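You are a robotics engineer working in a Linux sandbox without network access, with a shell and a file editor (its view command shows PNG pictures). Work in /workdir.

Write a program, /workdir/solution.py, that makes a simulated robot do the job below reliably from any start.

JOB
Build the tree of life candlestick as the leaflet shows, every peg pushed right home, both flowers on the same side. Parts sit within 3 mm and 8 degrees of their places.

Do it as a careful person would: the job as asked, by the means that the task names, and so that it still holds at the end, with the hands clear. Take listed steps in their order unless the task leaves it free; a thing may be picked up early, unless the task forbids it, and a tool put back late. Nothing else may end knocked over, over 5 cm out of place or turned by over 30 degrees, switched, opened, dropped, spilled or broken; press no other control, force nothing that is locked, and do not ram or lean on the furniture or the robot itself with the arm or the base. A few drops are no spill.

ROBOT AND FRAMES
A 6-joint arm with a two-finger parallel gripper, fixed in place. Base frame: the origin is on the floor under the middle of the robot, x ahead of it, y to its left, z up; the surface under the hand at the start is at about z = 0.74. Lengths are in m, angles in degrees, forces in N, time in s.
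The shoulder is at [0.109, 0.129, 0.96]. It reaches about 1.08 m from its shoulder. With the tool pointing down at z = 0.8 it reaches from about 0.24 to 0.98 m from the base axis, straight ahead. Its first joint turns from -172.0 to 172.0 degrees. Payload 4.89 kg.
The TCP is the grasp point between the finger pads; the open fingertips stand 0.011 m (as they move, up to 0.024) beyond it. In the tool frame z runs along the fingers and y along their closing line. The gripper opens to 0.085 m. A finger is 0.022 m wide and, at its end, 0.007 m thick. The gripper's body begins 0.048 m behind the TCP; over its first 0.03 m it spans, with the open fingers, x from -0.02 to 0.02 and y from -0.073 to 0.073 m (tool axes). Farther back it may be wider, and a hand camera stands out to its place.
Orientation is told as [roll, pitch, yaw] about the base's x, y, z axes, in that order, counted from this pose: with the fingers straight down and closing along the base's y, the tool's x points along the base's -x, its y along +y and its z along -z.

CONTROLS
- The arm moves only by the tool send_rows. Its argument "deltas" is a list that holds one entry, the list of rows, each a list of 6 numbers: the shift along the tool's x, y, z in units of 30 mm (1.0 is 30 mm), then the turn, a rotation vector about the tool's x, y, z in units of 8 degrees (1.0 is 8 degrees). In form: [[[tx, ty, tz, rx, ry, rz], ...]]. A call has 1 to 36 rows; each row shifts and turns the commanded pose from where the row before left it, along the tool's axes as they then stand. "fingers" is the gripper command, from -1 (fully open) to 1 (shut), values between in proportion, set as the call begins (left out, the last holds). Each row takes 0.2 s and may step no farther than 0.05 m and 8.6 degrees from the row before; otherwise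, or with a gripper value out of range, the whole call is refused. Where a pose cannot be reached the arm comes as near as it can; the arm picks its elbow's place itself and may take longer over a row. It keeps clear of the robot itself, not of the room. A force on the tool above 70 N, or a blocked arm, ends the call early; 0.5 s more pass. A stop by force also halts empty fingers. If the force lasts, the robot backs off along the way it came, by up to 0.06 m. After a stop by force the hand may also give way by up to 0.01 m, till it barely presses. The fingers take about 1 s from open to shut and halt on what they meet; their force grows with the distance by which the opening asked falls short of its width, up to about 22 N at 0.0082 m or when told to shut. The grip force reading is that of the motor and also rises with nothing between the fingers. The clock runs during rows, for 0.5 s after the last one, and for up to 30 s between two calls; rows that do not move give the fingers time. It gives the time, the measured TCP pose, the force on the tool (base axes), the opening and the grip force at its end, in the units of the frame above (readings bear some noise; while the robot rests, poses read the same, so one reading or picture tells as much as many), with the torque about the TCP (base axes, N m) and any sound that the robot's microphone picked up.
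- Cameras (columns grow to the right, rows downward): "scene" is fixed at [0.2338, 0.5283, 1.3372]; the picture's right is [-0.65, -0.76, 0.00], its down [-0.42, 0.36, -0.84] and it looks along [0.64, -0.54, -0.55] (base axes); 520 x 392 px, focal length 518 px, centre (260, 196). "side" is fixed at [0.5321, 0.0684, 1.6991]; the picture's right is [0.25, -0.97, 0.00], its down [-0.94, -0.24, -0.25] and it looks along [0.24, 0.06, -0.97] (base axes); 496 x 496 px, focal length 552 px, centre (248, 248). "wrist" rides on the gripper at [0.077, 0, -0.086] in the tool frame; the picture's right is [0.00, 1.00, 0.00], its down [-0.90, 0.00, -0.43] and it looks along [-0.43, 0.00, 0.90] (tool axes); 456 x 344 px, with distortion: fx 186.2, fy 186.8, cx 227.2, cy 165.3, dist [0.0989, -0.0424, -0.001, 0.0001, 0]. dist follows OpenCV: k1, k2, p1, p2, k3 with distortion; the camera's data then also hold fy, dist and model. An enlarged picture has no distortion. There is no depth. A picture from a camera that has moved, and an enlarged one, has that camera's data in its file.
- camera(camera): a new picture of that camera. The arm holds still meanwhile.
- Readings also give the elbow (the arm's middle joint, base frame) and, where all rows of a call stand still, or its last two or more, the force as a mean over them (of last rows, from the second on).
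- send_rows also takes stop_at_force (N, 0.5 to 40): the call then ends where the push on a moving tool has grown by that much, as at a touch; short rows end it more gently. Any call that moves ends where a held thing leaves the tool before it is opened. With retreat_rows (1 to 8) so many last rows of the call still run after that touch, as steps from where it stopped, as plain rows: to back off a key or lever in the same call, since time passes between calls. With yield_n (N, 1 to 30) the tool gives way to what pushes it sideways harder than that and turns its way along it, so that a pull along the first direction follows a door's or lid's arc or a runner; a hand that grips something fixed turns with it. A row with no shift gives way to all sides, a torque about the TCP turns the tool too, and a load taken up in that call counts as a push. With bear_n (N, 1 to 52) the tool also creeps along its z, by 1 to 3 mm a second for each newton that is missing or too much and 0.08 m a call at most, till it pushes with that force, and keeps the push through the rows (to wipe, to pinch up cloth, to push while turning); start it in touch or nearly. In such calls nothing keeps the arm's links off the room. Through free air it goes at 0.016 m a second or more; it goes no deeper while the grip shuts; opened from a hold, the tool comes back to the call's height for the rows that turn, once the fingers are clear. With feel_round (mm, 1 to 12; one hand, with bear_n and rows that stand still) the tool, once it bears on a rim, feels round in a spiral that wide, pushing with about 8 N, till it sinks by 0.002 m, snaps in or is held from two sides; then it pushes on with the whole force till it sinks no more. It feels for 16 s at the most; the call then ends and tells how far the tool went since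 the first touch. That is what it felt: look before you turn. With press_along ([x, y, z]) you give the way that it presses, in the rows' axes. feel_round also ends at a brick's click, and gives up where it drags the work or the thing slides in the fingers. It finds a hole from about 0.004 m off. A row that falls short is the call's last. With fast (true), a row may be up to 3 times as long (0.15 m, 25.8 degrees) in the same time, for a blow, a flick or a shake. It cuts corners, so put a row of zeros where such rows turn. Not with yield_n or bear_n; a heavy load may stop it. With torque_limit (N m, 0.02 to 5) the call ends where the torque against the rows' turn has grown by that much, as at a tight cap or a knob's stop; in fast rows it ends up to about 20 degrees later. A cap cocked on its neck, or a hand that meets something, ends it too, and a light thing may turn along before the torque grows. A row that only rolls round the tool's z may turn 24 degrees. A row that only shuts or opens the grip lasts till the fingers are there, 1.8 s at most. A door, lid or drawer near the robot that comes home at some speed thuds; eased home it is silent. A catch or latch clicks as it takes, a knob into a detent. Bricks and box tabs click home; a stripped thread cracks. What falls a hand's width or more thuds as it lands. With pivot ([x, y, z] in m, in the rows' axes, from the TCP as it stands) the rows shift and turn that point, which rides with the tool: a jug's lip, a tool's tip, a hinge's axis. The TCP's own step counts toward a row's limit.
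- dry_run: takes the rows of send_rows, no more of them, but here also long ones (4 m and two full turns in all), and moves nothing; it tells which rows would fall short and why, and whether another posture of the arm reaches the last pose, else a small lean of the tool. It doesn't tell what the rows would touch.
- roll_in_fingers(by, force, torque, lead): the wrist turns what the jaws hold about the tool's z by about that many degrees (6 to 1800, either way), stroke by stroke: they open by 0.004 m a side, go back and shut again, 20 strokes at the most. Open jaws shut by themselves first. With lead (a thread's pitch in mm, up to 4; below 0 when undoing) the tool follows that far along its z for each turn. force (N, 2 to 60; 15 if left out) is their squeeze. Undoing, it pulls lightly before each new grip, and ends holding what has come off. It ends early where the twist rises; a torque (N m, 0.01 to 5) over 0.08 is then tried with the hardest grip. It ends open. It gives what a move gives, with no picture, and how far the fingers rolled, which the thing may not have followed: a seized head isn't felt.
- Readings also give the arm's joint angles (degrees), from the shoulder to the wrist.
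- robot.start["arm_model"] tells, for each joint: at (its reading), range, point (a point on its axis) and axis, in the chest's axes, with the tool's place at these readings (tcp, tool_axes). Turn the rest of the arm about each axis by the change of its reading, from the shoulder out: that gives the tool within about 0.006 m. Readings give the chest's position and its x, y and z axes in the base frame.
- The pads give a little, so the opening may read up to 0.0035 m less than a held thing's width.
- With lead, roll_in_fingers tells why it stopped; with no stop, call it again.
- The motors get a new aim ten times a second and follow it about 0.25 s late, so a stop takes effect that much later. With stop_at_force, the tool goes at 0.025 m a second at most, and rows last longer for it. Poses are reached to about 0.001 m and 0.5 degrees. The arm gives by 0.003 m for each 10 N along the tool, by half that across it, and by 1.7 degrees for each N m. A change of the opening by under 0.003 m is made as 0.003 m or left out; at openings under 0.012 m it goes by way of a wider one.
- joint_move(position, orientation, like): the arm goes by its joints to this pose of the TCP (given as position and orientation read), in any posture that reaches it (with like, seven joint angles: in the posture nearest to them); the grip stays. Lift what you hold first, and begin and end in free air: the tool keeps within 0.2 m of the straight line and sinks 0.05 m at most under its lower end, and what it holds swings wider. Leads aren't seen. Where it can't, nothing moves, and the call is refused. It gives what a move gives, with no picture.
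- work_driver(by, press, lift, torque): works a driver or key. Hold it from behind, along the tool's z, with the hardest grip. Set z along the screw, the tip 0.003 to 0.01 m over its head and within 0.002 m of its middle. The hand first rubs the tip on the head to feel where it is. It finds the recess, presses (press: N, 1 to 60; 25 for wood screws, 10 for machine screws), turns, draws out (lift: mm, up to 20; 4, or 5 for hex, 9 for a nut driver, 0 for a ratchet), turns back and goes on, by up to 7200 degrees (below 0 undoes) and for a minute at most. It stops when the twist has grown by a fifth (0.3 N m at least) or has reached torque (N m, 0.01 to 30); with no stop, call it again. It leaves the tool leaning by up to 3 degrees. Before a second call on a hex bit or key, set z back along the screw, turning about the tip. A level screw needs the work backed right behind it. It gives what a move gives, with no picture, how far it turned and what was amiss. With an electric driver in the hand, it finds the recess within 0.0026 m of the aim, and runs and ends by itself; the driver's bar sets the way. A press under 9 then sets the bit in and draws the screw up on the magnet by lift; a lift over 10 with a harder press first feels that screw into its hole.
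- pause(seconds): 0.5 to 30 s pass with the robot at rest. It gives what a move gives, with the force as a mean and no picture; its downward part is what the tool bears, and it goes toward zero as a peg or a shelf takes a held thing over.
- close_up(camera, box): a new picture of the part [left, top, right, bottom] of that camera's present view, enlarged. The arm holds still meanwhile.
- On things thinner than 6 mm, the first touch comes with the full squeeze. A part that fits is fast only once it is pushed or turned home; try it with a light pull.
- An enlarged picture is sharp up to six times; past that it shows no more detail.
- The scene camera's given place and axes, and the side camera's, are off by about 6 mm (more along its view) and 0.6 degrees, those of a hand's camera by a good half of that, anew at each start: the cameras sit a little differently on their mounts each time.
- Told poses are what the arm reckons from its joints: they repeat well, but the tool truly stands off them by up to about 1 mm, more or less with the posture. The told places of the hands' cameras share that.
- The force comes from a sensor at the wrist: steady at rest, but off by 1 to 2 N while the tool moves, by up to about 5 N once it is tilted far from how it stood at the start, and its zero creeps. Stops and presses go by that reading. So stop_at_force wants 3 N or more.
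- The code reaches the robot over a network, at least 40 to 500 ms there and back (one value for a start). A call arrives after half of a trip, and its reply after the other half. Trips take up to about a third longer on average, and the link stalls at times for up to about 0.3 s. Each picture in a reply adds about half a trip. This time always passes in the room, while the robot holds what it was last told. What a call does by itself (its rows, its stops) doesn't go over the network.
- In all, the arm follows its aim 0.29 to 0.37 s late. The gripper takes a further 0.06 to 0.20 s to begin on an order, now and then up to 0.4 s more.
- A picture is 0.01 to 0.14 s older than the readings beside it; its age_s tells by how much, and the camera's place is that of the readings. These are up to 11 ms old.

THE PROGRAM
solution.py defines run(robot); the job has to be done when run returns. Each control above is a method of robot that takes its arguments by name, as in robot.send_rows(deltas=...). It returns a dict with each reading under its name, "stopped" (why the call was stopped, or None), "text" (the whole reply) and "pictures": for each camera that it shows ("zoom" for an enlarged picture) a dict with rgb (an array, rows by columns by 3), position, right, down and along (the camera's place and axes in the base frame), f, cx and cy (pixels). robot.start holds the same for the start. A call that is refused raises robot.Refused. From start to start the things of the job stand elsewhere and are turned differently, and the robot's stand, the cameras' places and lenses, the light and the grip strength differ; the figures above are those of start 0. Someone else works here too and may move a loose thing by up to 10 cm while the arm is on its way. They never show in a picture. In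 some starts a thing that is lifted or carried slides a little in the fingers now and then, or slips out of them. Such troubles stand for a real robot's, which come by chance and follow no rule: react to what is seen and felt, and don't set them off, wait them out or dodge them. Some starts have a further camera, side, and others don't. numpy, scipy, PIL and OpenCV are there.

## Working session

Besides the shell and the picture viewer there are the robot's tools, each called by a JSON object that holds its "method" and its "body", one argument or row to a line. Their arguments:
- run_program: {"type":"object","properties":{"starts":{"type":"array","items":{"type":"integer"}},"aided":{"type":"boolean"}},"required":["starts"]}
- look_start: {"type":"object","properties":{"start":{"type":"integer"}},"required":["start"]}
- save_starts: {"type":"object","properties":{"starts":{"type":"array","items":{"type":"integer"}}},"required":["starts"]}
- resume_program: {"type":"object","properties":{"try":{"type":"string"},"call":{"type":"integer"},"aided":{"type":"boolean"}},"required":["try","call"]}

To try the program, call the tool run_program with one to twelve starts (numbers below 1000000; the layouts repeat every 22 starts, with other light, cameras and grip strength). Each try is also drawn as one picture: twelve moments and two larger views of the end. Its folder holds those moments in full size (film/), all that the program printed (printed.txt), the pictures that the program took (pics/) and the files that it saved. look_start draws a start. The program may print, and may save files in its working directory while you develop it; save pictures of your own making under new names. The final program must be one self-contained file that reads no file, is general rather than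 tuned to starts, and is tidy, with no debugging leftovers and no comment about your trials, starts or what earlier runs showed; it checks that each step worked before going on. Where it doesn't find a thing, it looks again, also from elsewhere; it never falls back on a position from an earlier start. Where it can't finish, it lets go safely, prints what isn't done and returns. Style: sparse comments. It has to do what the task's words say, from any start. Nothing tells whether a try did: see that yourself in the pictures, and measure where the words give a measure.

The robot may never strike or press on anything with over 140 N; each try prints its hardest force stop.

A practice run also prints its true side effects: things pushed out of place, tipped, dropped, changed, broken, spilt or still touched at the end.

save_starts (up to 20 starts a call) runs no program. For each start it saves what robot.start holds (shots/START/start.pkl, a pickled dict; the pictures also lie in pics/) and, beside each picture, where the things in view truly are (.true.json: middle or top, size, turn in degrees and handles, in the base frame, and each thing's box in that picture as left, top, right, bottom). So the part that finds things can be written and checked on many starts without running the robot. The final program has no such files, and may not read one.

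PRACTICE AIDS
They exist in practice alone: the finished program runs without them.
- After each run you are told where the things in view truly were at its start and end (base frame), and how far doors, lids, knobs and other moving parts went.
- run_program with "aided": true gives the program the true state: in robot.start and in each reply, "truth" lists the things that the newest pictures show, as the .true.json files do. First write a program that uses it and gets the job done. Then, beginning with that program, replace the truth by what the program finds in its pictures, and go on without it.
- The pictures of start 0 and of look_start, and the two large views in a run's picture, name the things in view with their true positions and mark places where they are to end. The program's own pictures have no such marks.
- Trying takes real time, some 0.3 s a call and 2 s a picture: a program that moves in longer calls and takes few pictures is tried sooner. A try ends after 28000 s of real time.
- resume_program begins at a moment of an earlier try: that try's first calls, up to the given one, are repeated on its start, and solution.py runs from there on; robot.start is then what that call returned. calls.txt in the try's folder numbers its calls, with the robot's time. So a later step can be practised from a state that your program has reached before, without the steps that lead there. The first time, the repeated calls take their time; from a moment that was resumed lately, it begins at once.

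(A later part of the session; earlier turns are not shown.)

```bash
cd /workdir && cat src/i_job.py src/z_run.py
```

```text
# ---------------------------------------------------------------- building

PATIENCE = 6  # setbacks at one step before giving up
AWAY = pose(DOWN, (0.55, -0.05, 1.15))
SHORT = 4 * MM  # a flower is let go this far from home, and then pinched in
TRIALS = np.array([(0, 0), (-1.2, 0), (1.2, 0), (0, 1.1), (0, -1.1), (-2.4, 0), (2.4, 0), (1.2, 1.1), (-1.2, -1.1),
                   (1.2, -1.1), (-1.2, 1.1), (-3.6, 0), (3.6, 0)]) * MM


def backed(tool, by):
    return shifted(tool, -by * tool[:3, 2])


class Job(Table):
    """Takes the parts and builds them in."""

    def __init__(self, robot):
        super().__init__(robot)
        self.held = self.last_look = None

    def goals(self, step):
        """The poses in which a step's part may be let go."""
        seat = self.tree[step.parent].T @ step.seat
        if step.kind is FLOWER:
            return shifted(seat, SHORT * seat[:3, 2]) @ FLOWER.turns
        mouth = apply(seat, step.depth * EZ)
        return pose(self.tree['foot'].T[:3, :3], mouth - step.depth * EZ) @ step.kind.turns

    def free_spot(self, kind, near, boxes):
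        """A bare place on the wooden table with room around it."""
        step = 0.01
        grid = level_grid(step, TABLE)
        wood = cv2.medianBlur((likeness(self.overview, grid, BARE)[0] > 0.4).astype(np.uint8), 5)
        room = np.min([box.distance(grid + 0.01 * EZ) for box in boxes], 0) - kind.radius
        edge = cv2.distanceTransform(wood, cv2.DIST_L2, 5) * step - kind.radius
        score = np.minimum(room, 0.07) + 0.7 * np.minimum(edge, 0.05) - 0.06 * np.linalg.norm(grid - near, axis=2)
        score -= np.clip(np.abs(np.hypot(grid[..., 0], grid[..., 1]) - 0.72) - 0.17, 0, None)
        return grid[np.unravel_index(score.argmax(), score.shape)]

    def resting_poses(self, kind, near, boxes):
        """For each way in which a part can lie, the most upright first, its poses on and just over a free spot."""
        x, y, _ = self.free_spot(kind, near, boxes)
        for rest, level in itertools.product(sorted(kind.rests, key=lambda rest: -rest[2, 2]), (TABLE, TABLE + 0.005)):
            yield np.array([kind.lying(turn(EZ, yaw) @ rest @ twist[:3, :3], x, y, level)
                            for yaw in range(0, 360, 30) for twist in (kind.turns if kind.fold else kind.turns[:1])])

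    def locate_closely(self, kind):
        """A loose part as seen from near by: a known one, or else one at a place that has its colour."""
        known = sorted((part for part in self.loose if part.kind is kind), key=lambda part: -part.T[2, 2])
        tried = [part.middle for part in self.doubted + list(self.tree.values()) if part.kind is kind]
        places = [] if known else sorted(candidates(kind, self.overview, self.leaflet), key=lambda at: near_any(at, tried, 0.025))
        for part in known[:1] + [Part(kind, kind.lying(np.eye(3), x, y, TABLE)) for x, y, _ in places[:3]]:
            views = self.views_of([part], max(0.17, 2.8 * kind.radius), (15, 32), margin=0.008 if known else max(0.03, kind.radius))
            T, met = locate(kind, part.middle, views, self.boxes(part), [part.T], True)
            for v in views: keep(v, 'locate', kind=kind.name, T=T, start=part.T)  #DEV
            print('  locate', T is None or show(T), f'met {met:.2f}')  #DEV
            if met > (0.68 if kind.pale else 0.58):
                part.T = T
                self.loose += [] if known else [part]
                return part
            self.doubted.append(part)
        raise Trouble(f'the {kind.name} is not where it was' if known else f'no {kind.name} is found')

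    def fetch(self, step):
        """Takes a part for a step; one that cannot be taken fit for its seat is first laid down better."""
        kind = step.kind
        for attempt in range(4):
            part = self.locate_closely(kind)
            goals, boxes = self.goals(step), self.boxes(part)
            leans = range(step.lean // 10 * 10 - 50, 130, 10) if attempt < 2 else range(-120, 130, 10)
            plan = plan_grasp(kind, part.T, goals, (step.depth + 0.015) * goals[0][:3, 2], step.lean, boxes, leans)
            if plan is not None:
                return self.take(part, *plan[1:])
            for goals in self.resting_poses(kind, part.middle, boxes):
                plan = plan_grasp(kind, part.T, goals, 0.03 * EZ, step.lean, boxes)
                if plan is not None:
                    break
            else:
                raise Trouble(f'the {kind.name} cannot be gripped where it is')
            self.take(part, *plan[1:])
            self.lay_down()
        raise Trouble(f'the {kind.name} does not come to lie well')

    def take(self, part, grasp, T, opening):
        arm, kind = self.arm, part.kind
        print('  grasp', show(grasp.tool), f'lean {np.degrees(np.arctan2(-grasp.tool[2, 0], -grasp.tool[2, 2])):.0f} open {opening * 1e3:.0f} tool', show(T @ grasp.tool))  #DEV
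        part.T, views = T, []
        arm.fingers(opening)
        self.go(backed(T @ grasp.tool, APPROACH))
        stiffness = spread(1, (0.7, 0.7, 2) if kind is CANDLE or settled(kind, T) is None else (0.3, 0.3, 2))
        for back in (0.03, 0, 0):
            views.append(arm.close_up(part.corners, 0.2))
            part.T, met = fit(kind, part.T, views, stiffness, self.boxes(part), belief=T)
            fresh = fit(kind, part.T, views[-1:], stiffness, self.boxes(part), (1,))[1]
            keep(views[-1], 'approach', kind=kind.name, T=part.T)  #DEV
            print('   near', f'met {met:.2f} {fresh:.2f}', (part.T[:3, 3] - T[:3, 3]) * 1e3, 'tool off', (inv(part.T @ grasp.tool) @ views[-1].tool)[:3, 3] * 1e3)  #DEV
            if fresh < 0.35:
                arm.line(backed(T @ grasp.tool, APPROACH))
                raise Trouble(f'the {kind.name} has moved')
            if not arm.line(backed(part.T @ grasp.tool, back) @ inv(views[-1].tool) @ arm.aim, 0.005, 2, stop_at_force=6):
                arm.line(backed(arm.aim, 0.05))
                raise Trouble(f'the hand met something on its way to the {kind.name}')
        arm.fingers(0, rest=3)
        say(arm, '   grip')  #DEV
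        if abs(arm.width - grasp.width) > 0.004:
            arm.fingers(opening)
            arm.line(backed(arm.aim, APPROACH))
            raise Trouble(f'the {kind.name} is not gripped')
        view = arm.close_up(part.corners, 0.12)
        axes = view.tool[:3, :3]
        held = fit(kind, part.T, [view], spread((0.4, 1.5, 0.4), (2, 0.8, 3), axes), self.boxes(part))[0]
        keep(view, 'gripped', kind=kind.name, T=held, before=part.T)  #DEV
        print('   held', show(inv(part.T) @ held))  #DEV
        self.loose.remove(part)
        self.held, self.last_look = inv(view.tool) @ held, view
        arm.load, arm.opening = (kind, self.held), arm.width
        arm.line(shifted(arm.aim, LIFT * EZ), 0.008, 1)

    def track(self):
        """Looks how the held part lies in the hand, and gives its pose."""
        arm = self.arm
        kind, H = arm.load
        view = arm.close_up(apply(arm.at @ H, kind.corners), 0.12)
        arm.check_hold()
        print('   track', end=' ')  #DEV
        was = self.held  #DEV
        self.held, seen = fit_in_hand(kind, self.held, self.last_look, view, self.boxes())
        print(((apply(seen, kind.middle) - apply(was, kind.middle)) * 1e3).round(1), np.degrees(rotvec((seen @ inv(was))[:3, :3])).round(1), 'tip', (seen[:3, 3] * 1e3).round(2))  #DEV
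        keep(view, 'track', kind=kind.name, T=view.tool @ seen)  #DEV
        self.last_look, arm.load = view, (kind, seen)
        return view.tool @ seen

    def carry(self, target, step=0.006):
        """Moves the held part straight to a pose."""
        arm = self.arm
        arm.line(target @ inv(arm.at @ arm.load[1]) @ arm.aim, step, 3)

    def align(self, target):
        """Brings the held part's tip onto the line of a pose. The arm moves in whole millimetres; a slight tilt does the rest."""
        arm, out = self.arm, target[:3, 2]
        self.carry(target)
        for _ in range(3):
            T = self.track()
            miss, lever = target[:3, 3] - T[:3, 3], (T[:3, 3] - arm.at[:3, 3]) @ out
            tilt = np.cross(out, miss) / lever
            print('   miss', show(inv(target) @ T))  #DEV
            if np.linalg.norm(miss) > 1.3 * MM or gap(T, target)[1] > 2 or np.linalg.norm(tilt) > np.radians(1.6):
                self.carry(target)
            elif np.linalg.norm(np.cross(out, miss)) > 0.3 * MM:
                arm.follow([pose(turn(tilt) @ arm.aim[:3, :3], arm.aim[:3, 3])], rest=2)
            else:
                break

    def sink(self, goal, push):
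        """Lowers the held part till it bears; gives how far it then is above the goal."""
        arm, free, start = self.arm, self.arm.force, None
        for _ in range(60):
            left = (arm.at @ arm.load[1])[2, 3] - goal[2, 3]
            start = left if start is None else start
            aside, upward = (arm.force - free) * [1, 1, 0], arm.force[2] - free[2]
            print('    ', f'{left * 1e3:.1f}', (arm.force - free).round(1), ((arm.at @ arm.load[1])[:3, 3] - goal[:3, 3]).round(4)[:2] * 1e3)  #DEV
            if upward > (push if left < 2 * MM else max(push, 2.2)) or left < -(0.5 + push / 2) * MM:
                break
            stride = MM if start - left < 6 * MM else np.clip(int(left / MM) - 1, 1, 4) * MM
            give = 0.3 * MM * aside / max(1, np.linalg.norm(aside) / 2) * (np.linalg.norm(aside) > 0.7)
            arm.line(shifted(arm.aim, give - stride * EZ), rest=3)
        return left

    def release(self, rise=0.0):
        """Opens the hand and draws it back; gives the part as it was let go."""
        arm = self.arm
        if rise:
            arm.line(shifted(arm.aim, rise * EZ), rest=1)
        part = Part(arm.load[0], arm.at @ arm.load[1])
        arm.load = None
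        arm.fingers(arm.width + 0.009, rest=2)
        arm.line(backed(arm.aim, 0.025), 0.005)
        arm.line(backed(arm.aim, 0.04), 0.012)
        return part

    def lay_down(self):
        """Sets the held part on a free spot, as upright as the grasp allows."""
        arm = self.arm
        kind, H = arm.load
        for goals in self.resting_poses(kind, arm.at[:3, 3] * [1, 1, 0] + TABLE * EZ, self.boxes()):
            if not kind.fold:
                goals = (goals[:, None] @ kind.turns).reshape(-1, 4, 4)
            cost, number = best_pose(goals @ inv(H), arm.width, arm.width + 0.009, 0.03 * EZ, self.boxes())
            if np.isfinite(cost):
                break
        else:
            raise Trouble(f'there is no way to lay the {kind.name} down')
        self.go(shifted(goals[number] @ inv(H), 0.03 * EZ))
        self.track()
        self.carry(shifted(goals[number], 0.006 * EZ))
        self.sink(goals[number], 1.0)
        self.loose.append(self.release())

    def measure(self, step, views):
        """Fits the part that takes the next one to pictures of its mouth."""
        parent = self.tree[step.parent]
        stiffness = spread((2.5, 2.5, 0.8), (0.05, 0.05, 0.05) if parent.kind is FOOT else (0.8, 0.8, 3))
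        T, met = fit(parent.kind, parent.T, views, stiffness, self.boxes(parent), (4, 3, 2, 1.3, 1, 0.8),
                     self.levelled(step.parent, parent.T))
        for v in views: keep(v, 'parent', kind=parent.kind.name, T=T)  #DEV
        print('   parent', f'met {met:.2f}', show(inv(parent.T) @ T))  #DEV
        if met < 0.4:
            raise Trouble(f'the {step.parent} is not where it was')
        parent.T = T

    def mouth_view(self, step):
        parent = self.tree[step.parent]
        mouth = apply(parent.T @ step.seat, step.depth * EZ)
        reach = 0.06 if parent.kind is FOOT else 0.032
        return self.arm.close_up(mouth + np.clip(parent.corners - mouth, -reach, reach), 0.1)

    def build_in(self, step):
        """Puts the held part into its seat and lets it go there."""
        arm = self.arm
        goals = self.goals(step)
        out = goals[0][:3, 2]
        depth = step.depth - SHORT * (step.kind is FLOWER)
        rise = (depth + 0.015) * out
        cost, number = best_pose(goals @ inv(arm.load[1]), arm.width, arm.width + 0.008, rise, self.boxes())
        if not np.isfinite(cost):
            self.lay_down()
            raise Trouble(f'the {step.name} is not held fit for its seat')
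        hover, views = shifted(goals[number] @ inv(arm.load[1]), rise), []
        for side, back in ((1, 0.045), (-1, 0.012)):
            for aside, more in ((0.035, 0), (0.03, 0.03), (0.015, 0.01), (0.03, 0.07)):
                T = shifted(hover, side * aside * hover[:3, 1] + (back + more) * out)
                if clearance(T, self.balls(), self.boxes())[0] > 0.008 and self.way_to(T) is not None:
                    self.go(T)
                    views.append(self.mouth_view(step))
                    break
        self.track()
        self.go(shifted(goals[number] @ inv(arm.load[1]), rise))
        self.measure(step, views + [self.mouth_view(step)])
        self.track()
        sight = arm.at[:3, :3] @ MOUNT[:3, 2]
        along = unit(sight - (sight @ out) * out)
        self.carry(shifted(self.goals(step)[number], (depth + 0.007) * out))
        self.track()
        for a, b in TRIALS:
            offset = a * along + b * np.cross(out, along)
            goal = shifted(self.goals(step)[number], offset)
            self.align(goal @ pose(at=(depth + 0.0025) * EZ))
            if step.kind is FLOWER:
                entered = self.slide_in(step, number, offset)
            else:
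                entered = self.sink(goal, step.push) < np.clip(depth / 3, 3 * MM, 5 * MM)
            if entered:
                self.tree[step.name] = self.release(0.001 * (step.push > 2))
                return
            print('   JAM', a, b)  #DEV
            self.carry(self.goals(step)[number] @ pose(at=(depth + 0.004) * EZ))
            self.measure(step, views * (step.kind is not FLOWER) + [self.mouth_view(step)])
        self.carry(shifted(goal, rise))
        self.lay_down()
        raise Trouble(f'the {step.name} does not go in')

    def slide_in(self, step, number, offset):
        """Pushes a flower in sideways. The bough gives way rather than resists, so pictures tell how deep it is."""
        arm, bough = self.arm, self.tree['bough']
        full, inside, stalls = step.depth - SHORT, -0.0025, 0
        while stalls < 2 and inside < full - MM:
            stride = 0.0045 if inside < -MM else 0.003
            goal = self.goals(step)[number]
            self.carry(shifted(goal, offset + max(full - inside - stride, -MM) * goal[:3, 2]), 0.002)
            view = self.mouth_view(step)
            starts = [bough.T @ upright(0, 0, 0, np.degrees(share * stride / step.seat[0, 3])) for share in (0, 0.5, 1)]
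            stiffness = spread((1, 2, 0.25), (0.6, 0.6, 4), bough.T[:3, :3])
            T, met = max((fit(BOUGH, T, [view], stiffness, self.boxes(bough), belief=self.levelled('bough', T))
                          for T in starts + [bough.T @ pose(at=stride * EY)]), key=lambda result: result[1])
            keep(view, 'parent', kind='bough', T=T)  #DEV
            if met < 0.5:
                return False
            bough.T = T
            goal = self.goals(step)[number]
            off = (view.tool @ arm.load[1] - goal)[:3, 3]
            before, inside = inside, full - off @ goal[:3, 2]
            stalls += inside < max(before + MM, 1.2 * MM)
            if inside > 2.5 * MM:
                offset = off - (off @ goal[:3, 2]) * goal[:3, 2]
            print('   inside', f'{inside * 1e3:.1f} met {met:.2f}', (goal[:3, :3].T @ off)[:2] * 1e3, show(bough.T), arm.force)  #DEV
        return inside > 6 * MM

    def pinch(self, step):
        """Squeezes a flower home against the back of the bough, which also sets the bough square."""
        arm, flower, bough = self.arm, self.tree[step.name], self.tree['bough']
        self.look_at_tree()
        square = pose(self.tree['foot'].T[:3, :3], bough.T[:3, 3])
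        back = apply(square, [step.seat[0, 3], 0.008, step.seat[2, 3]])
        tools = []
        for lean, yaw in itertools.product((0, 15, -15, 30, -30), (0, 180)):
            rot = square[:3, :3] @ turn(EZ, yaw) @ turn(EY, -lean) @ DOWN
            tools.append(pose(rot, back - 0.014 * square[:3, 1] - (fingertip(0.03) - 0.008) * rot[:, 2]))
        cost, number = best_pose(np.array(tools), 0.03, 0.054, 0.02 * EZ, self.boxes(flower, bough))
        if not np.isfinite(cost):
            raise Trouble(f'the {step.name} cannot be pinched')
        tool = tools[number]
        arm.fingers(0.054)
        self.go(backed(shifted(tool, -0.003 * square[:3, 1]), 0.05))
        if not arm.line(shifted(tool, -0.003 * square[:3, 1]) @ inv(arm.picture().tool) @ arm.aim, 0.005, 1, stop_at_force=4):
            arm.line(backed(arm.aim, 0.05))
            raise Trouble(f'the hand met something on its way to the {step.name}')
        for width in (0.046, 0.040, 0.036, 0.033, 0.030):
            middle = shifted(tool, -min(0.003, width / 2 - 0.0145) * square[:3, 1])
            arm.line(middle @ inv(arm.at) @ arm.aim)
            arm.fingers(width, rest=2)
            say(arm, '   pinch')  #DEV
        arm.fingers(0, rest=3)
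        say(arm, '   pinch')  #DEV
        home = 0.026 < arm.width < 0.0305
        arm.fingers(0.04, rest=2)
        arm.line(backed(arm.aim, 0.05), 0.008)
        if not home:
            raise Trouble(f'the {step.name} is not pinched home')

    def inspect(self):
        """Checks the whole tree, twice if in doubt; what is not home counts as loose again."""
        self.arm.fingers(0.085)
        astray = self.look_at_tree() and self.look_at_tree(0.24, (10, 31, 50))
        if astray:
            self.loose += [self.tree.pop(name) for name in astray]
            raise Trouble(f'not home: {", ".join(astray)}')

    def already_in(self, step):
        """A loose part that sits in the step's seat, or a flower that sticks in its hole, if there is one."""
        parent = self.tree[step.parent].T
        for part in self.loose:
            if part.kind is step.kind:
                off, askew = misfit(step, parent, part.T)
                if (off < 0.014 and askew < 20) if step.kind is FLOWER else (off < 0.002 and askew < 5):
                    return part
        return None

    def do(self, step):
        print(f'== {step.name}', self.arm.last['clock'])  #DEV
        part = self.already_in(step)
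        if self.arm.load is not None and (self.arm.load[0] is not step.kind or part is not None):
            self.lay_down()
        if part is not None:
            self.loose.remove(part)
            self.tree[step.name] = part
        else:
            if self.arm.load is None:
                self.fetch(step)
            self.build_in(step)
        if step.kind is FLOWER:
            self.pinch(step)
        self.inspect()

    def build(self):
        """Does the steps in their order; after any trouble it looks at everything anew."""
        setbacks = []
        while setbacks.count(len(self.tree)) < PATIENCE and len(setbacks) < 4 * PATIENCE:
            try:
                self.survey()
                if len(self.tree) > 1 and self.arm.load is None:
                    self.inspect()
                while self.left_to_do():
                    self.do(self.left_to_do()[0])
                return
            except Trouble as trouble:
                print(f'Looking again: {trouble}.')
                setbacks.append(len(self.tree))

    def withdraw(self):
        """Lets go of what is still held and takes the hand away from the work."""
        try:
            if self.arm.load is not None:
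                self.lay_down()
            if self.way_to(AWAY) is None:
                self.get_clear()
            self.go(AWAY)
        except Trouble as trouble:
            print(f'The hand stays where it is: {trouble}.')


def run(robot):
    job = Job(robot)
    job.build()
    job.withdraw()
    left = [step.name for step in job.left_to_do()]
    print(f'Not done: {", ".join(left)}.' if left else 'The candlestick is built.')
```

```bash
cd /workdir && cat src/a_kin.py src/b_arm.py
```

```text
"""Builds the tree of life candlestick: foot, trunk, bough, flowers, wreath, sockets, candles, bird."""
import itertools

import cv2
import numpy as np
from numpy.linalg import inv
from scipy.linalg import block_diag
from scipy.ndimage import map_coordinates
from scipy.optimize import least_squares
from scipy.spatial.transform import Rotation

TABLE = 0.74
MM = 1e-3
EX, EY, EZ = np.eye(3)
DOWN = np.diag([-1.0, 1.0, -1.0])


class Trouble(Exception):
    """A step did not work out."""


# ---------------------------------------------------------------- poses

def pose(rot=np.eye(3), at=(0, 0, 0)):
    out = np.eye(4)
    out[:3, :3], out[:3, 3] = rot, at
    return out


def apply(T, points):
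    return np.asarray(points) @ T[:3, :3].T + T[:3, 3]


def shifted(T, by):
    return pose(T[:3, :3], T[:3, 3] + by)


def unit(v):
    return v / (np.linalg.norm(v, axis=-1, keepdims=True) + 1e-12)


def turn(axis, degrees=None):
    vector = np.array(axis, float) if degrees is None else np.radians(degrees) * unit(np.array(axis, float))
    return cv2.Rodrigues(vector)[0]


def rotvec(rot):
    return Rotation.from_matrix(rot).as_rotvec()


def angle(a, b):
    return np.degrees(np.arccos(np.clip(unit(a) @ unit(b), -1, 1)))


def swing(a, b):
    """The shortest rotation that takes direction a to b."""
    axis = np.cross(a, b)
    if np.linalg.norm(axis) < 1e-9:
        axis = np.cross(a, [0.6, 0.8, 0.01])
    return turn(axis, angle(a, b))


def yaw_of(T):
    return np.degrees(np.arctan2(T[1, 0], T[0, 0]))


def upright(x, y, z, yaw=0.0):
    return pose(turn(EZ, yaw), (x, y, z))


def between(A, B, n):
    """n poses on the straight way from A to B, B included."""
    w = rotvec(A[:3, :3].T @ B[:3, :3])
    return np.array([pose(A[:3, :3] @ turn(w * s), A[:3, 3] + s * (B[:3, 3] - A[:3, 3]))
                     for s in np.arange(1, n + 1) / n])


def lattice(*spans):
    return np.stack(np.meshgrid(*spans, indexing='ij'), -1)


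def gap(A, B):
    """Distance (m) and angle (degrees) between two poses."""
    cosine = (np.trace(A[:3, :3].T @ B[:3, :3]) - 1) / 2
    return np.linalg.norm(A[:3, 3] - B[:3, 3]), np.degrees(np.arccos(np.clip(cosine, -1, 1)))


# ---------------------------------------------------------------- the arm's shape

SHOULDER = np.array([0.06, 0.0, 0.96])
UPPER, FORE, SIDE, NECK, HAND = 0.425, 0.392, 0.134, 0.1, 0.242
JOINT_LOW = np.array([-160, -85, 17, -55, 25, -170])
JOINT_HIGH = np.array([160, 105, 150, 255, 155, 170])
MOUNT = pose(np.c_[EY, [-0.90283, 0, -0.43], [-0.43, 0, 0.90283]], (0.0767, 0, -0.085))


def joints_for(poses):
    """Joint angles for tool poses (n, 4, 4), and how many degrees they keep from their limits."""
    wrist = poses[:, :3, 3] - HAND * poses[:, :3, 2] - SHOULDER
    reach = np.maximum(np.hypot(wrist[:, 0], wrist[:, 1]), SIDE + 0.01)
    pan = np.arctan2(wrist[:, 1], wrist[:, 0]) - np.arcsin(SIDE / reach)
    rest = Rotation.from_euler('z', -pan[:, None]).as_matrix() @ poses[:, :3, :3] @ DOWN
    pitch = np.arctan2(rest[:, 0, 2], rest[:, 2, 2])
    roll = -np.arcsin(np.clip(rest[:, 1, 2], -1, 1))
    spin = np.arctan2(rest[:, 1, 0], rest[:, 1, 1])
    r = np.sqrt(reach ** 2 - SIDE ** 2) - NECK * np.cos(pitch)
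    z = wrist[:, 2] + NECK * np.sin(pitch)
    bend = np.arccos(np.clip((r * r + z * z - UPPER ** 2 - FORE ** 2) / (2 * UPPER * FORE), -1, 1))
    lift = np.arctan2(r, z) - np.arctan2(FORE * np.sin(bend), UPPER + FORE * np.cos(bend))
    q = np.degrees(np.c_[pan, lift, bend, lift + bend - pitch, np.pi / 2 - roll, -spin])
    return q, np.minimum(q - JOINT_LOW, JOINT_HIGH - q).min(1)


def links_for(q):
    """Tool poses and the centres of elbow and the three wrist joints for joint angles (n, 6)."""
    pan, lift, bend, nod, roll, spin = np.radians(q).T
    out, side = np.c_[np.cos(pan), np.sin(pan), 0 * pan], np.c_[-np.sin(pan), np.cos(pan), 0 * pan]

    def ray(a):
        return out * np.sin(a)[:, None] + EZ * np.cos(a)[:, None]

    pitch = lift + bend - nod
    elbow = SHOULDER + UPPER * ray(lift)
    first = elbow + FORE * ray(lift + bend)
    second = first + SIDE * side
    third = second + NECK * ray(pitch + np.pi / 2)
    rot = Rotation.from_euler('ZYX', np.c_[pan, pitch, np.pi / 2 - roll]).as_matrix()
    poses = np.tile(np.eye(4), (len(q), 1, 1))
    poses[:, :3, :3] = rot @ Rotation.from_euler('z', -spin[:, None]).as_matrix() @ DOWN
    poses[:, :3, 3] = third + HAND * poses[:, :3, 2]
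    return poses, (elbow, first, second, third)


def fingertip(width):
    """How far the fingertips stand beyond the TCP at an opening."""
    return np.sqrt(0.0575 ** 2 - (width / 2 - 0.0057) ** 2) - 0.033


def hand_balls(width):
    """The hand as balls (x, y, z, radius) in the tool frame."""
    tip, half = fingertip(width), width / 2
    balls = []
    for s in (-1, 1):
        for x, z in itertools.product((-0.009, 0, 0.009), (0.002, 0.009, 0.017, 0.026, 0.035)):
            balls += [(x, s * (half + 0.002), tip - z, 0.002), (x * 0.8, s * (half + 0.008), tip - z - 0.002, 0.003)]
        knuckle = np.array([half + 0.0255, tip - 0.051])
        chain = [(0.014, -0.0775), (half + 0.0075, tip - 0.0445), knuckle, (0.0555 + 0.08 * width, -0.063 - 0.28 * width)]
        for a, b in zip(chain, chain[1:]):
            for t, x in itertools.product((0.25, 0.5, 0.75, 1), (-0.012, 0, 0.012)):
                y, z = np.add(a, t * np.subtract(b, a))
                balls.append((x, s * y, z, 0.0075))
        balls += [(0, s * 0.02, -0.085, 0.022), (-0.043, s * 0.01, -0.088, 0.017), (-0.043, s * 0.01, -0.115, 0.017)]
    balls += [(0, 0, -0.115, 0.042), (0, 0, -0.15, 0.042), (0, 0, -0.19, 0.044), (0, 0, -0.245, 0.06),
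              (0.083, 0, -0.099, 0.023), (0.055, 0, -0.11, 0.013)]
    return np.array(balls)


def arm_balls(q):
    """The arm's forearm and wrist as ball centres (n, k, 3) and radii."""
    _, (elbow, first, second, third) = links_for(q)
    side = unit(second - first)
    centres = [first + t * (elbow - first) for t in (0.15, 0.3, 0.5)]
    centres += [first, first + 0.06 * side, second, second + 0.35 * (second - third), (second + third) / 2]
    return np.stack(centres, 1), np.array([0.045] * 3 + [0.062, 0.05, 0.052, 0.045, 0.045])


class Box:
    """An obstacle: a box whose edges along its z are rounded."""

    def __init__(self, T, half, rounding=0.0):
        self.T, self.half, self.rounding = T, np.asarray(half, float), rounding

    def distance(self, points):
        d = np.abs((points - self.T[:3, 3]) @ self.T[:3, :3]) - self.half
        x, y = d[..., 0] + self.rounding, d[..., 1] + self.rounding
        flat = np.hypot(np.maximum(x, 0), np.maximum(y, 0)) + np.minimum(np.maximum(x, y), 0) - self.rounding
        return np.hypot(np.maximum(flat, 0), np.maximum(d[..., 2], 0)) + np.minimum(np.maximum(flat, d[..., 2]), 0)

    def hides(self, points, eye):
        """Which points lie in or behind the box for an eye."""
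        start = (eye - self.T[:3, 3]) @ self.T[:3, :3]
        way = (points - eye) @ self.T[:3, :3] + 1e-12
        half = self.half - np.array([0.1, 0.1, 0]) * self.rounding
        near, far = (-np.sign(way) * half - start) / way, (np.sign(way) * half - start) / way
        return (near.max(1) < np.minimum(far.min(1), 1)) & (far.min(1) > 0)


def clearance(poses, balls, boxes, enough=0.05):
    """For each tool pose the least distance of hand and arm from the table and the obstacles."""
    poses = np.asarray(poses).reshape(-1, 4, 4)
    arm, radii = arm_balls(joints_for(poses)[0])
    hand = balls[:, :3] @ poses[:, :3, :3].transpose(0, 2, 1) + poses[:, None, :3, 3]
    least = np.full(len(poses), enough)
    for centres, radii in ((hand, balls[:, 3]), (arm, radii + 0.01)):
        least = np.minimum(least, (centres[..., 2] - radii).min(1) - TABLE)
        middle = centres.mean(1)
        spread = (np.linalg.norm(centres - middle[:, None], axis=2) + radii).max(1)
        for box in boxes:
            near = (box.distance(middle) - spread < least) & (least > -0.004)
            if near.any():
                least[near] = np.minimum(least[near], (box.distance(centres[near]) - radii).min(1))
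    return least


def joint_path(stops):
    """Closely spaced tool poses through the given ones, even in the joints."""
    q = joints_for(np.array(stops))[0]
    parts = []
    for a, b, A, B in zip(q, q[1:], stops, stops[1:]):
        n = int(max(np.abs(b - a).max() / 3, gap(A, B)[0] / 0.012)) + 1
        parts.append(links_for(a + (b - a) * np.arange(1, n + 1)[:, None] / n)[0])
    return np.concatenate(parts)


def find_path(A, B, balls, boxes, margin=0.02):
    """Tool poses of a free way from A to B; only near its ends may it pass closer than the margin."""
    ends, slack = clearance([A, B], balls, boxes), joints_for(np.array([A, B]))[1]
    if ends[1] < -0.001 or slack[1] < -4:
        return None

    def asides(T):
        inward = -unit((T[:3, 3] - SHOULDER) * [1, 1, 0])
        ways = [h * EZ + r * inward - b * T[:3, 2] for h in (0, 0.04, 0.09, 0.15, 0.22)
                for r in (0, 0.05, 0.12) for b in (0, 0.06)]
        found = np.array([shifted(T, w) for w in ways])
        return found[(joints_for(found)[1] > 0) | (np.arange(len(found)) == 0)]

    def free(path):
        if joints_for(path)[1].min() < min(0, *slack) - 1:
            return False
        need = np.full(len(path), margin)
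        for T, room in zip((A, B), ends):
            away = np.linalg.norm(path[:, :3, 3] - T[:3, 3], axis=1)
            away += 0.05 * np.linalg.norm(path[:, :3, :3] - T[:3, :3], axis=(1, 2))
            need = np.minimum(need, min(room, margin) - 0.002 + 0.12 * away)
        return all(np.all(clearance(path[k::3], balls, boxes) >= need[k::3]) for k in range(min(3, len(path))))

    def straight(P, Q):
        return between(P, Q, int(gap(P, Q)[0] / 0.008) + 1)

    outs = [(gap(A, P)[0], P) for P in asides(A) if free(straight(A, P))]
    ins = [(gap(B, Q)[0], Q) for Q in asides(B) if free(straight(Q, B))]
    pairs = sorted(itertools.product(outs, ins),
                   key=lambda p: p[0][0] + p[1][0] + gap(p[0][1], p[1][1])[0] - 0.6 * min(p[0][1][2, 3], p[1][1][2, 3]))
    hub = pose(DOWN, (0.6, 0.05, 1.12))
    for via in ([], [hub]):
        for (_, P), (_, Q) in pairs[:12] + pairs[12::5]:
            middle = joint_path([P] + via + [Q])
            if free(middle):
                return [straight(A, P), middle, straight(Q, B)]
    return None


# ---------------------------------------------------------------- pictures

class View:
    """A wrist picture with the camera's and the tool's pose, the opening and what was held."""

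    def __init__(self, data, mount_error=np.eye(4), width=0.085, load=None):
        self.rgb = np.ascontiguousarray(data['rgb'][..., :3])
        u, _, v = np.linalg.svd(np.c_[data['right'], data['down'], data['along']])
        self.told = pose(u @ v, data['position'])
        self.tool, self.camera = self.told @ inv(MOUNT), self.told @ mount_error
        self.width, self.load = width, load
        self.colours = self.clear = None
        self.f = np.array([data['f'], data.get('fy', data['f'])])
        self.centre = np.array([data['cx'], data['cy']]) - 0.5
        self.dist = np.array(data.get('dist', np.zeros(5)), float)
        self.size = np.array(self.rgb.shape[1::-1])

    @property
    def eye(self):
        return self.camera[:3, 3]

    def holds(self, T):
        return self.load is not None and gap(self.tool @ self.load[1], T)[0] < 0.02

    def project(self, points):
        local = (np.asarray(points) - self.eye) @ self.camera[:3, :3]
        xy = local[..., :2] / np.maximum(local[..., 2:], 1e-3)
        if self.dist.any():
            k1, k2, p1, p2 = self.dist[:4]
            x, y = xy[..., :1], xy[..., 1:]
            r2 = np.minimum(x * x + y * y, 2.6)
            xy = xy * (1 + k1 * r2 + k2 * r2 * r2) + 2 * xy * (p1 * y + p2 * x) + r2 * [p2, p1]
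        return xy * self.f + self.centre

    def rays(self, pixels):
        pixels = np.asarray(pixels, float).reshape(-1, 2)
        xy = (pixels - self.centre) / self.f
        if self.dist.any():
            xy = cv2.undistortPoints(xy[:, None], np.eye(3), self.dist)[:, 0]
        return unit(np.c_[xy, np.ones(len(xy))] @ self.camera[:3, :3].T)

    def on_level(self, pixels, z):
        rays = self.rays(pixels)
        return self.eye + rays * ((z - self.eye[2]) / np.minimum(rays[:, 2], -1e-3))[:, None]

    def inside(self, pixels, border=0):
        return np.all((pixels >= border) & (pixels <= self.size - 1 - border), axis=-1)


# ---------------------------------------------------------------- the robot

class Arm:
    """Moves the tool, keeps track of its commanded pose, and takes pictures."""

    def __init__(self, robot):
        self.robot, self.last = robot, robot.start
        self.mount_error = np.eye(4)
        self.lens = robot.start['pictures']['wrist']
        self.aim = View(self.lens, self.mount_error).tool
        self.bias = self.aim[:3, 3] - self.last['position']
        self.opening, self.load = 0.085, None

    @property
    def at(self):
        rot = Rotation.from_euler('xyz', self.last['orientation'], degrees=True).as_matrix()
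        return pose(rot @ DOWN, self.last['position'] + self.bias)

    @property
    def width(self):
        return self.last['grip_width']

    @property
    def force(self):
        return np.array(self.last.get('mean force', self.last['wrist_force']), float)

    def ask(self, control, **arguments):
        try:
            return getattr(self.robot, control)(**arguments)
        except self.robot.Refused as refusal:
            raise Trouble(f'{control} was refused ({refusal})') from None

    def follow(self, poses, rest=0, **options):
        """Sends one row for each pose; tells whether all of them ran."""
        poses = list(poses) + [poses[-1] if len(poses) else self.aim] * rest
        for first in range(0, len(poses), 36):
            chunk = poses[first:first + 36]
            steps = [inv(A) @ B for A, B in zip([self.aim] + chunk, chunk)]
            rows = [np.r_[step[:3, 3] / 0.03, np.degrees(rotvec(step[:3, :3])) / 8].round(5).tolist() for step in steps]
            self.last, self.aim = self.ask('send_rows', deltas=[rows], **options), chunk[-1]
            stopped = self.last['stopped'] or 'out of reach' in self.last['text']
            if stopped:
                self.aim = self.at
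                say(self, 'STOP')  #DEV
            self.check_hold()
            if stopped:
                return False
        return True

    def check_hold(self):
        if self.load is not None and (self.width < max(self.opening - 0.006, 0.003) or 'left the tool' in self.last['text']):
            name, self.load = self.load[0].name, None
            self.fingers(self.opening + 0.012)
            raise Trouble(f'the {name} has slipped out')

    def line(self, T, step=0.02, rest=0, **options):
        length, degrees = gap(self.aim, T)
        return self.follow(between(self.aim, T, int(max(length / step, degrees / 6)) + 1), rest, **options)

    def travel(self, legs, step=0.04):
        """Runs along a planned way, thinned out to rows and slower at its ends."""
        rows, last, goal = [], self.aim, legs[-1][-1]
        start = last
        for leg in legs:
            for T, after in zip(leg, list(leg[1:]) + [None]):
                pace = min(step, 0.016 + 0.5 * min(gap(T, start)[0], gap(T, goal)[0]))
                length, degrees = gap(last, T if after is None else after)
                if (after is None and (length > 1e-5 or degrees > 1e-2)) or length > pace or degrees > 8:
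                    length, degrees = gap(last, T)
                    rows += list(between(last, T, int(max(length / 0.048, degrees / 8.4)) + 1))
                    last = T
        return self.follow(rows, rest=1)

    def fingers(self, width, rest=1):
        self.opening = min(width, 0.085)
        self.follow([], rest=rest, fingers=float(np.clip(1 - 2 * width / 0.085, -1, 1)))

    def _seen(self, data):
        view = View(data, self.mount_error, self.width, self.load)
        self.bias = view.tool[:3, 3] - self.last['position']
        return view

    def _zoom(self, low, high):
        box = np.r_[low, high].round().astype(int).tolist()
        return self.ask('close_up', camera='wrist', box=box)['pictures']['zoom']

    def picture(self):
        return self._seen(self.ask('camera', camera='wrist')['pictures']['wrist'])

    def close_up(self, points, border=0.15):
        """An enlarged picture that holds the points."""
        lens = View(self.lens, self.mount_error)
        lens.camera = self.at @ MOUNT @ self.mount_error
        pixels = lens.project(points)
        low, high = pixels.min(0), pixels.max(0)
        half = lens.size / 2 * np.clip(((high - low) * (1 + 2 * border) / lens.size).max(), 1 / 6, 1)
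        middle = np.clip((low + high) / 2, half, lens.size - half)
        return self._seen(self._zoom(middle - half, middle + half))

    def panorama(self):
        """One large picture, joined from enlarged ones."""
        size = np.array(self.lens['rgb'].shape[1::-1])
        corners = [size * [x, y] for y in (0, 0.33) for x in (0, 0.32, 0.64)]
        tiles = [self._zoom(corner, corner + 0.36 * size) for corner in corners]
        f = tiles[1]['f']
        lows = np.array([-np.array([t['cx'], t['cy']]) * f / t['f'] for t in tiles])
        highs = lows + [np.array(t['rgb'].shape[1::-1]) * f / t['f'] for t in tiles]
        origin, span = lows.min(0), tuple((highs.max(0) - lows.min(0)).astype(int))
        total = np.zeros((span[1], span[0], 4), np.float32)
        for tile, low in zip(tiles, lows):
            k = f / tile['f']
            warp = np.c_[k * np.eye(2), low - origin + (k - 1) / 2]
            layers = np.dstack([tile['rgb'][..., :3], np.ones(tile['rgb'].shape[:2])]).astype(np.float32)
            total += cv2.warpAffine(layers, warp, span)
        rgb = (total[..., :3] / np.maximum(total[..., 3:], 1e-3)).round().astype(np.uint8)
        return self._seen(dict(tiles[1], rgb=rgb, cx=-origin[0], cy=-origin[1]))


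def looking_at(point, yaw, lean, distance, off_axis=8.0):
    """The tool pose whose camera sees a point just clear of the fingers."""
    rot = turn(EZ, yaw) @ turn(EY, -lean) @ DOWN
    return pose(rot, point - rot @ (MOUNT[:3, 3] + distance * turn(EY, off_axis) @ MOUNT[:3, 2]))
```

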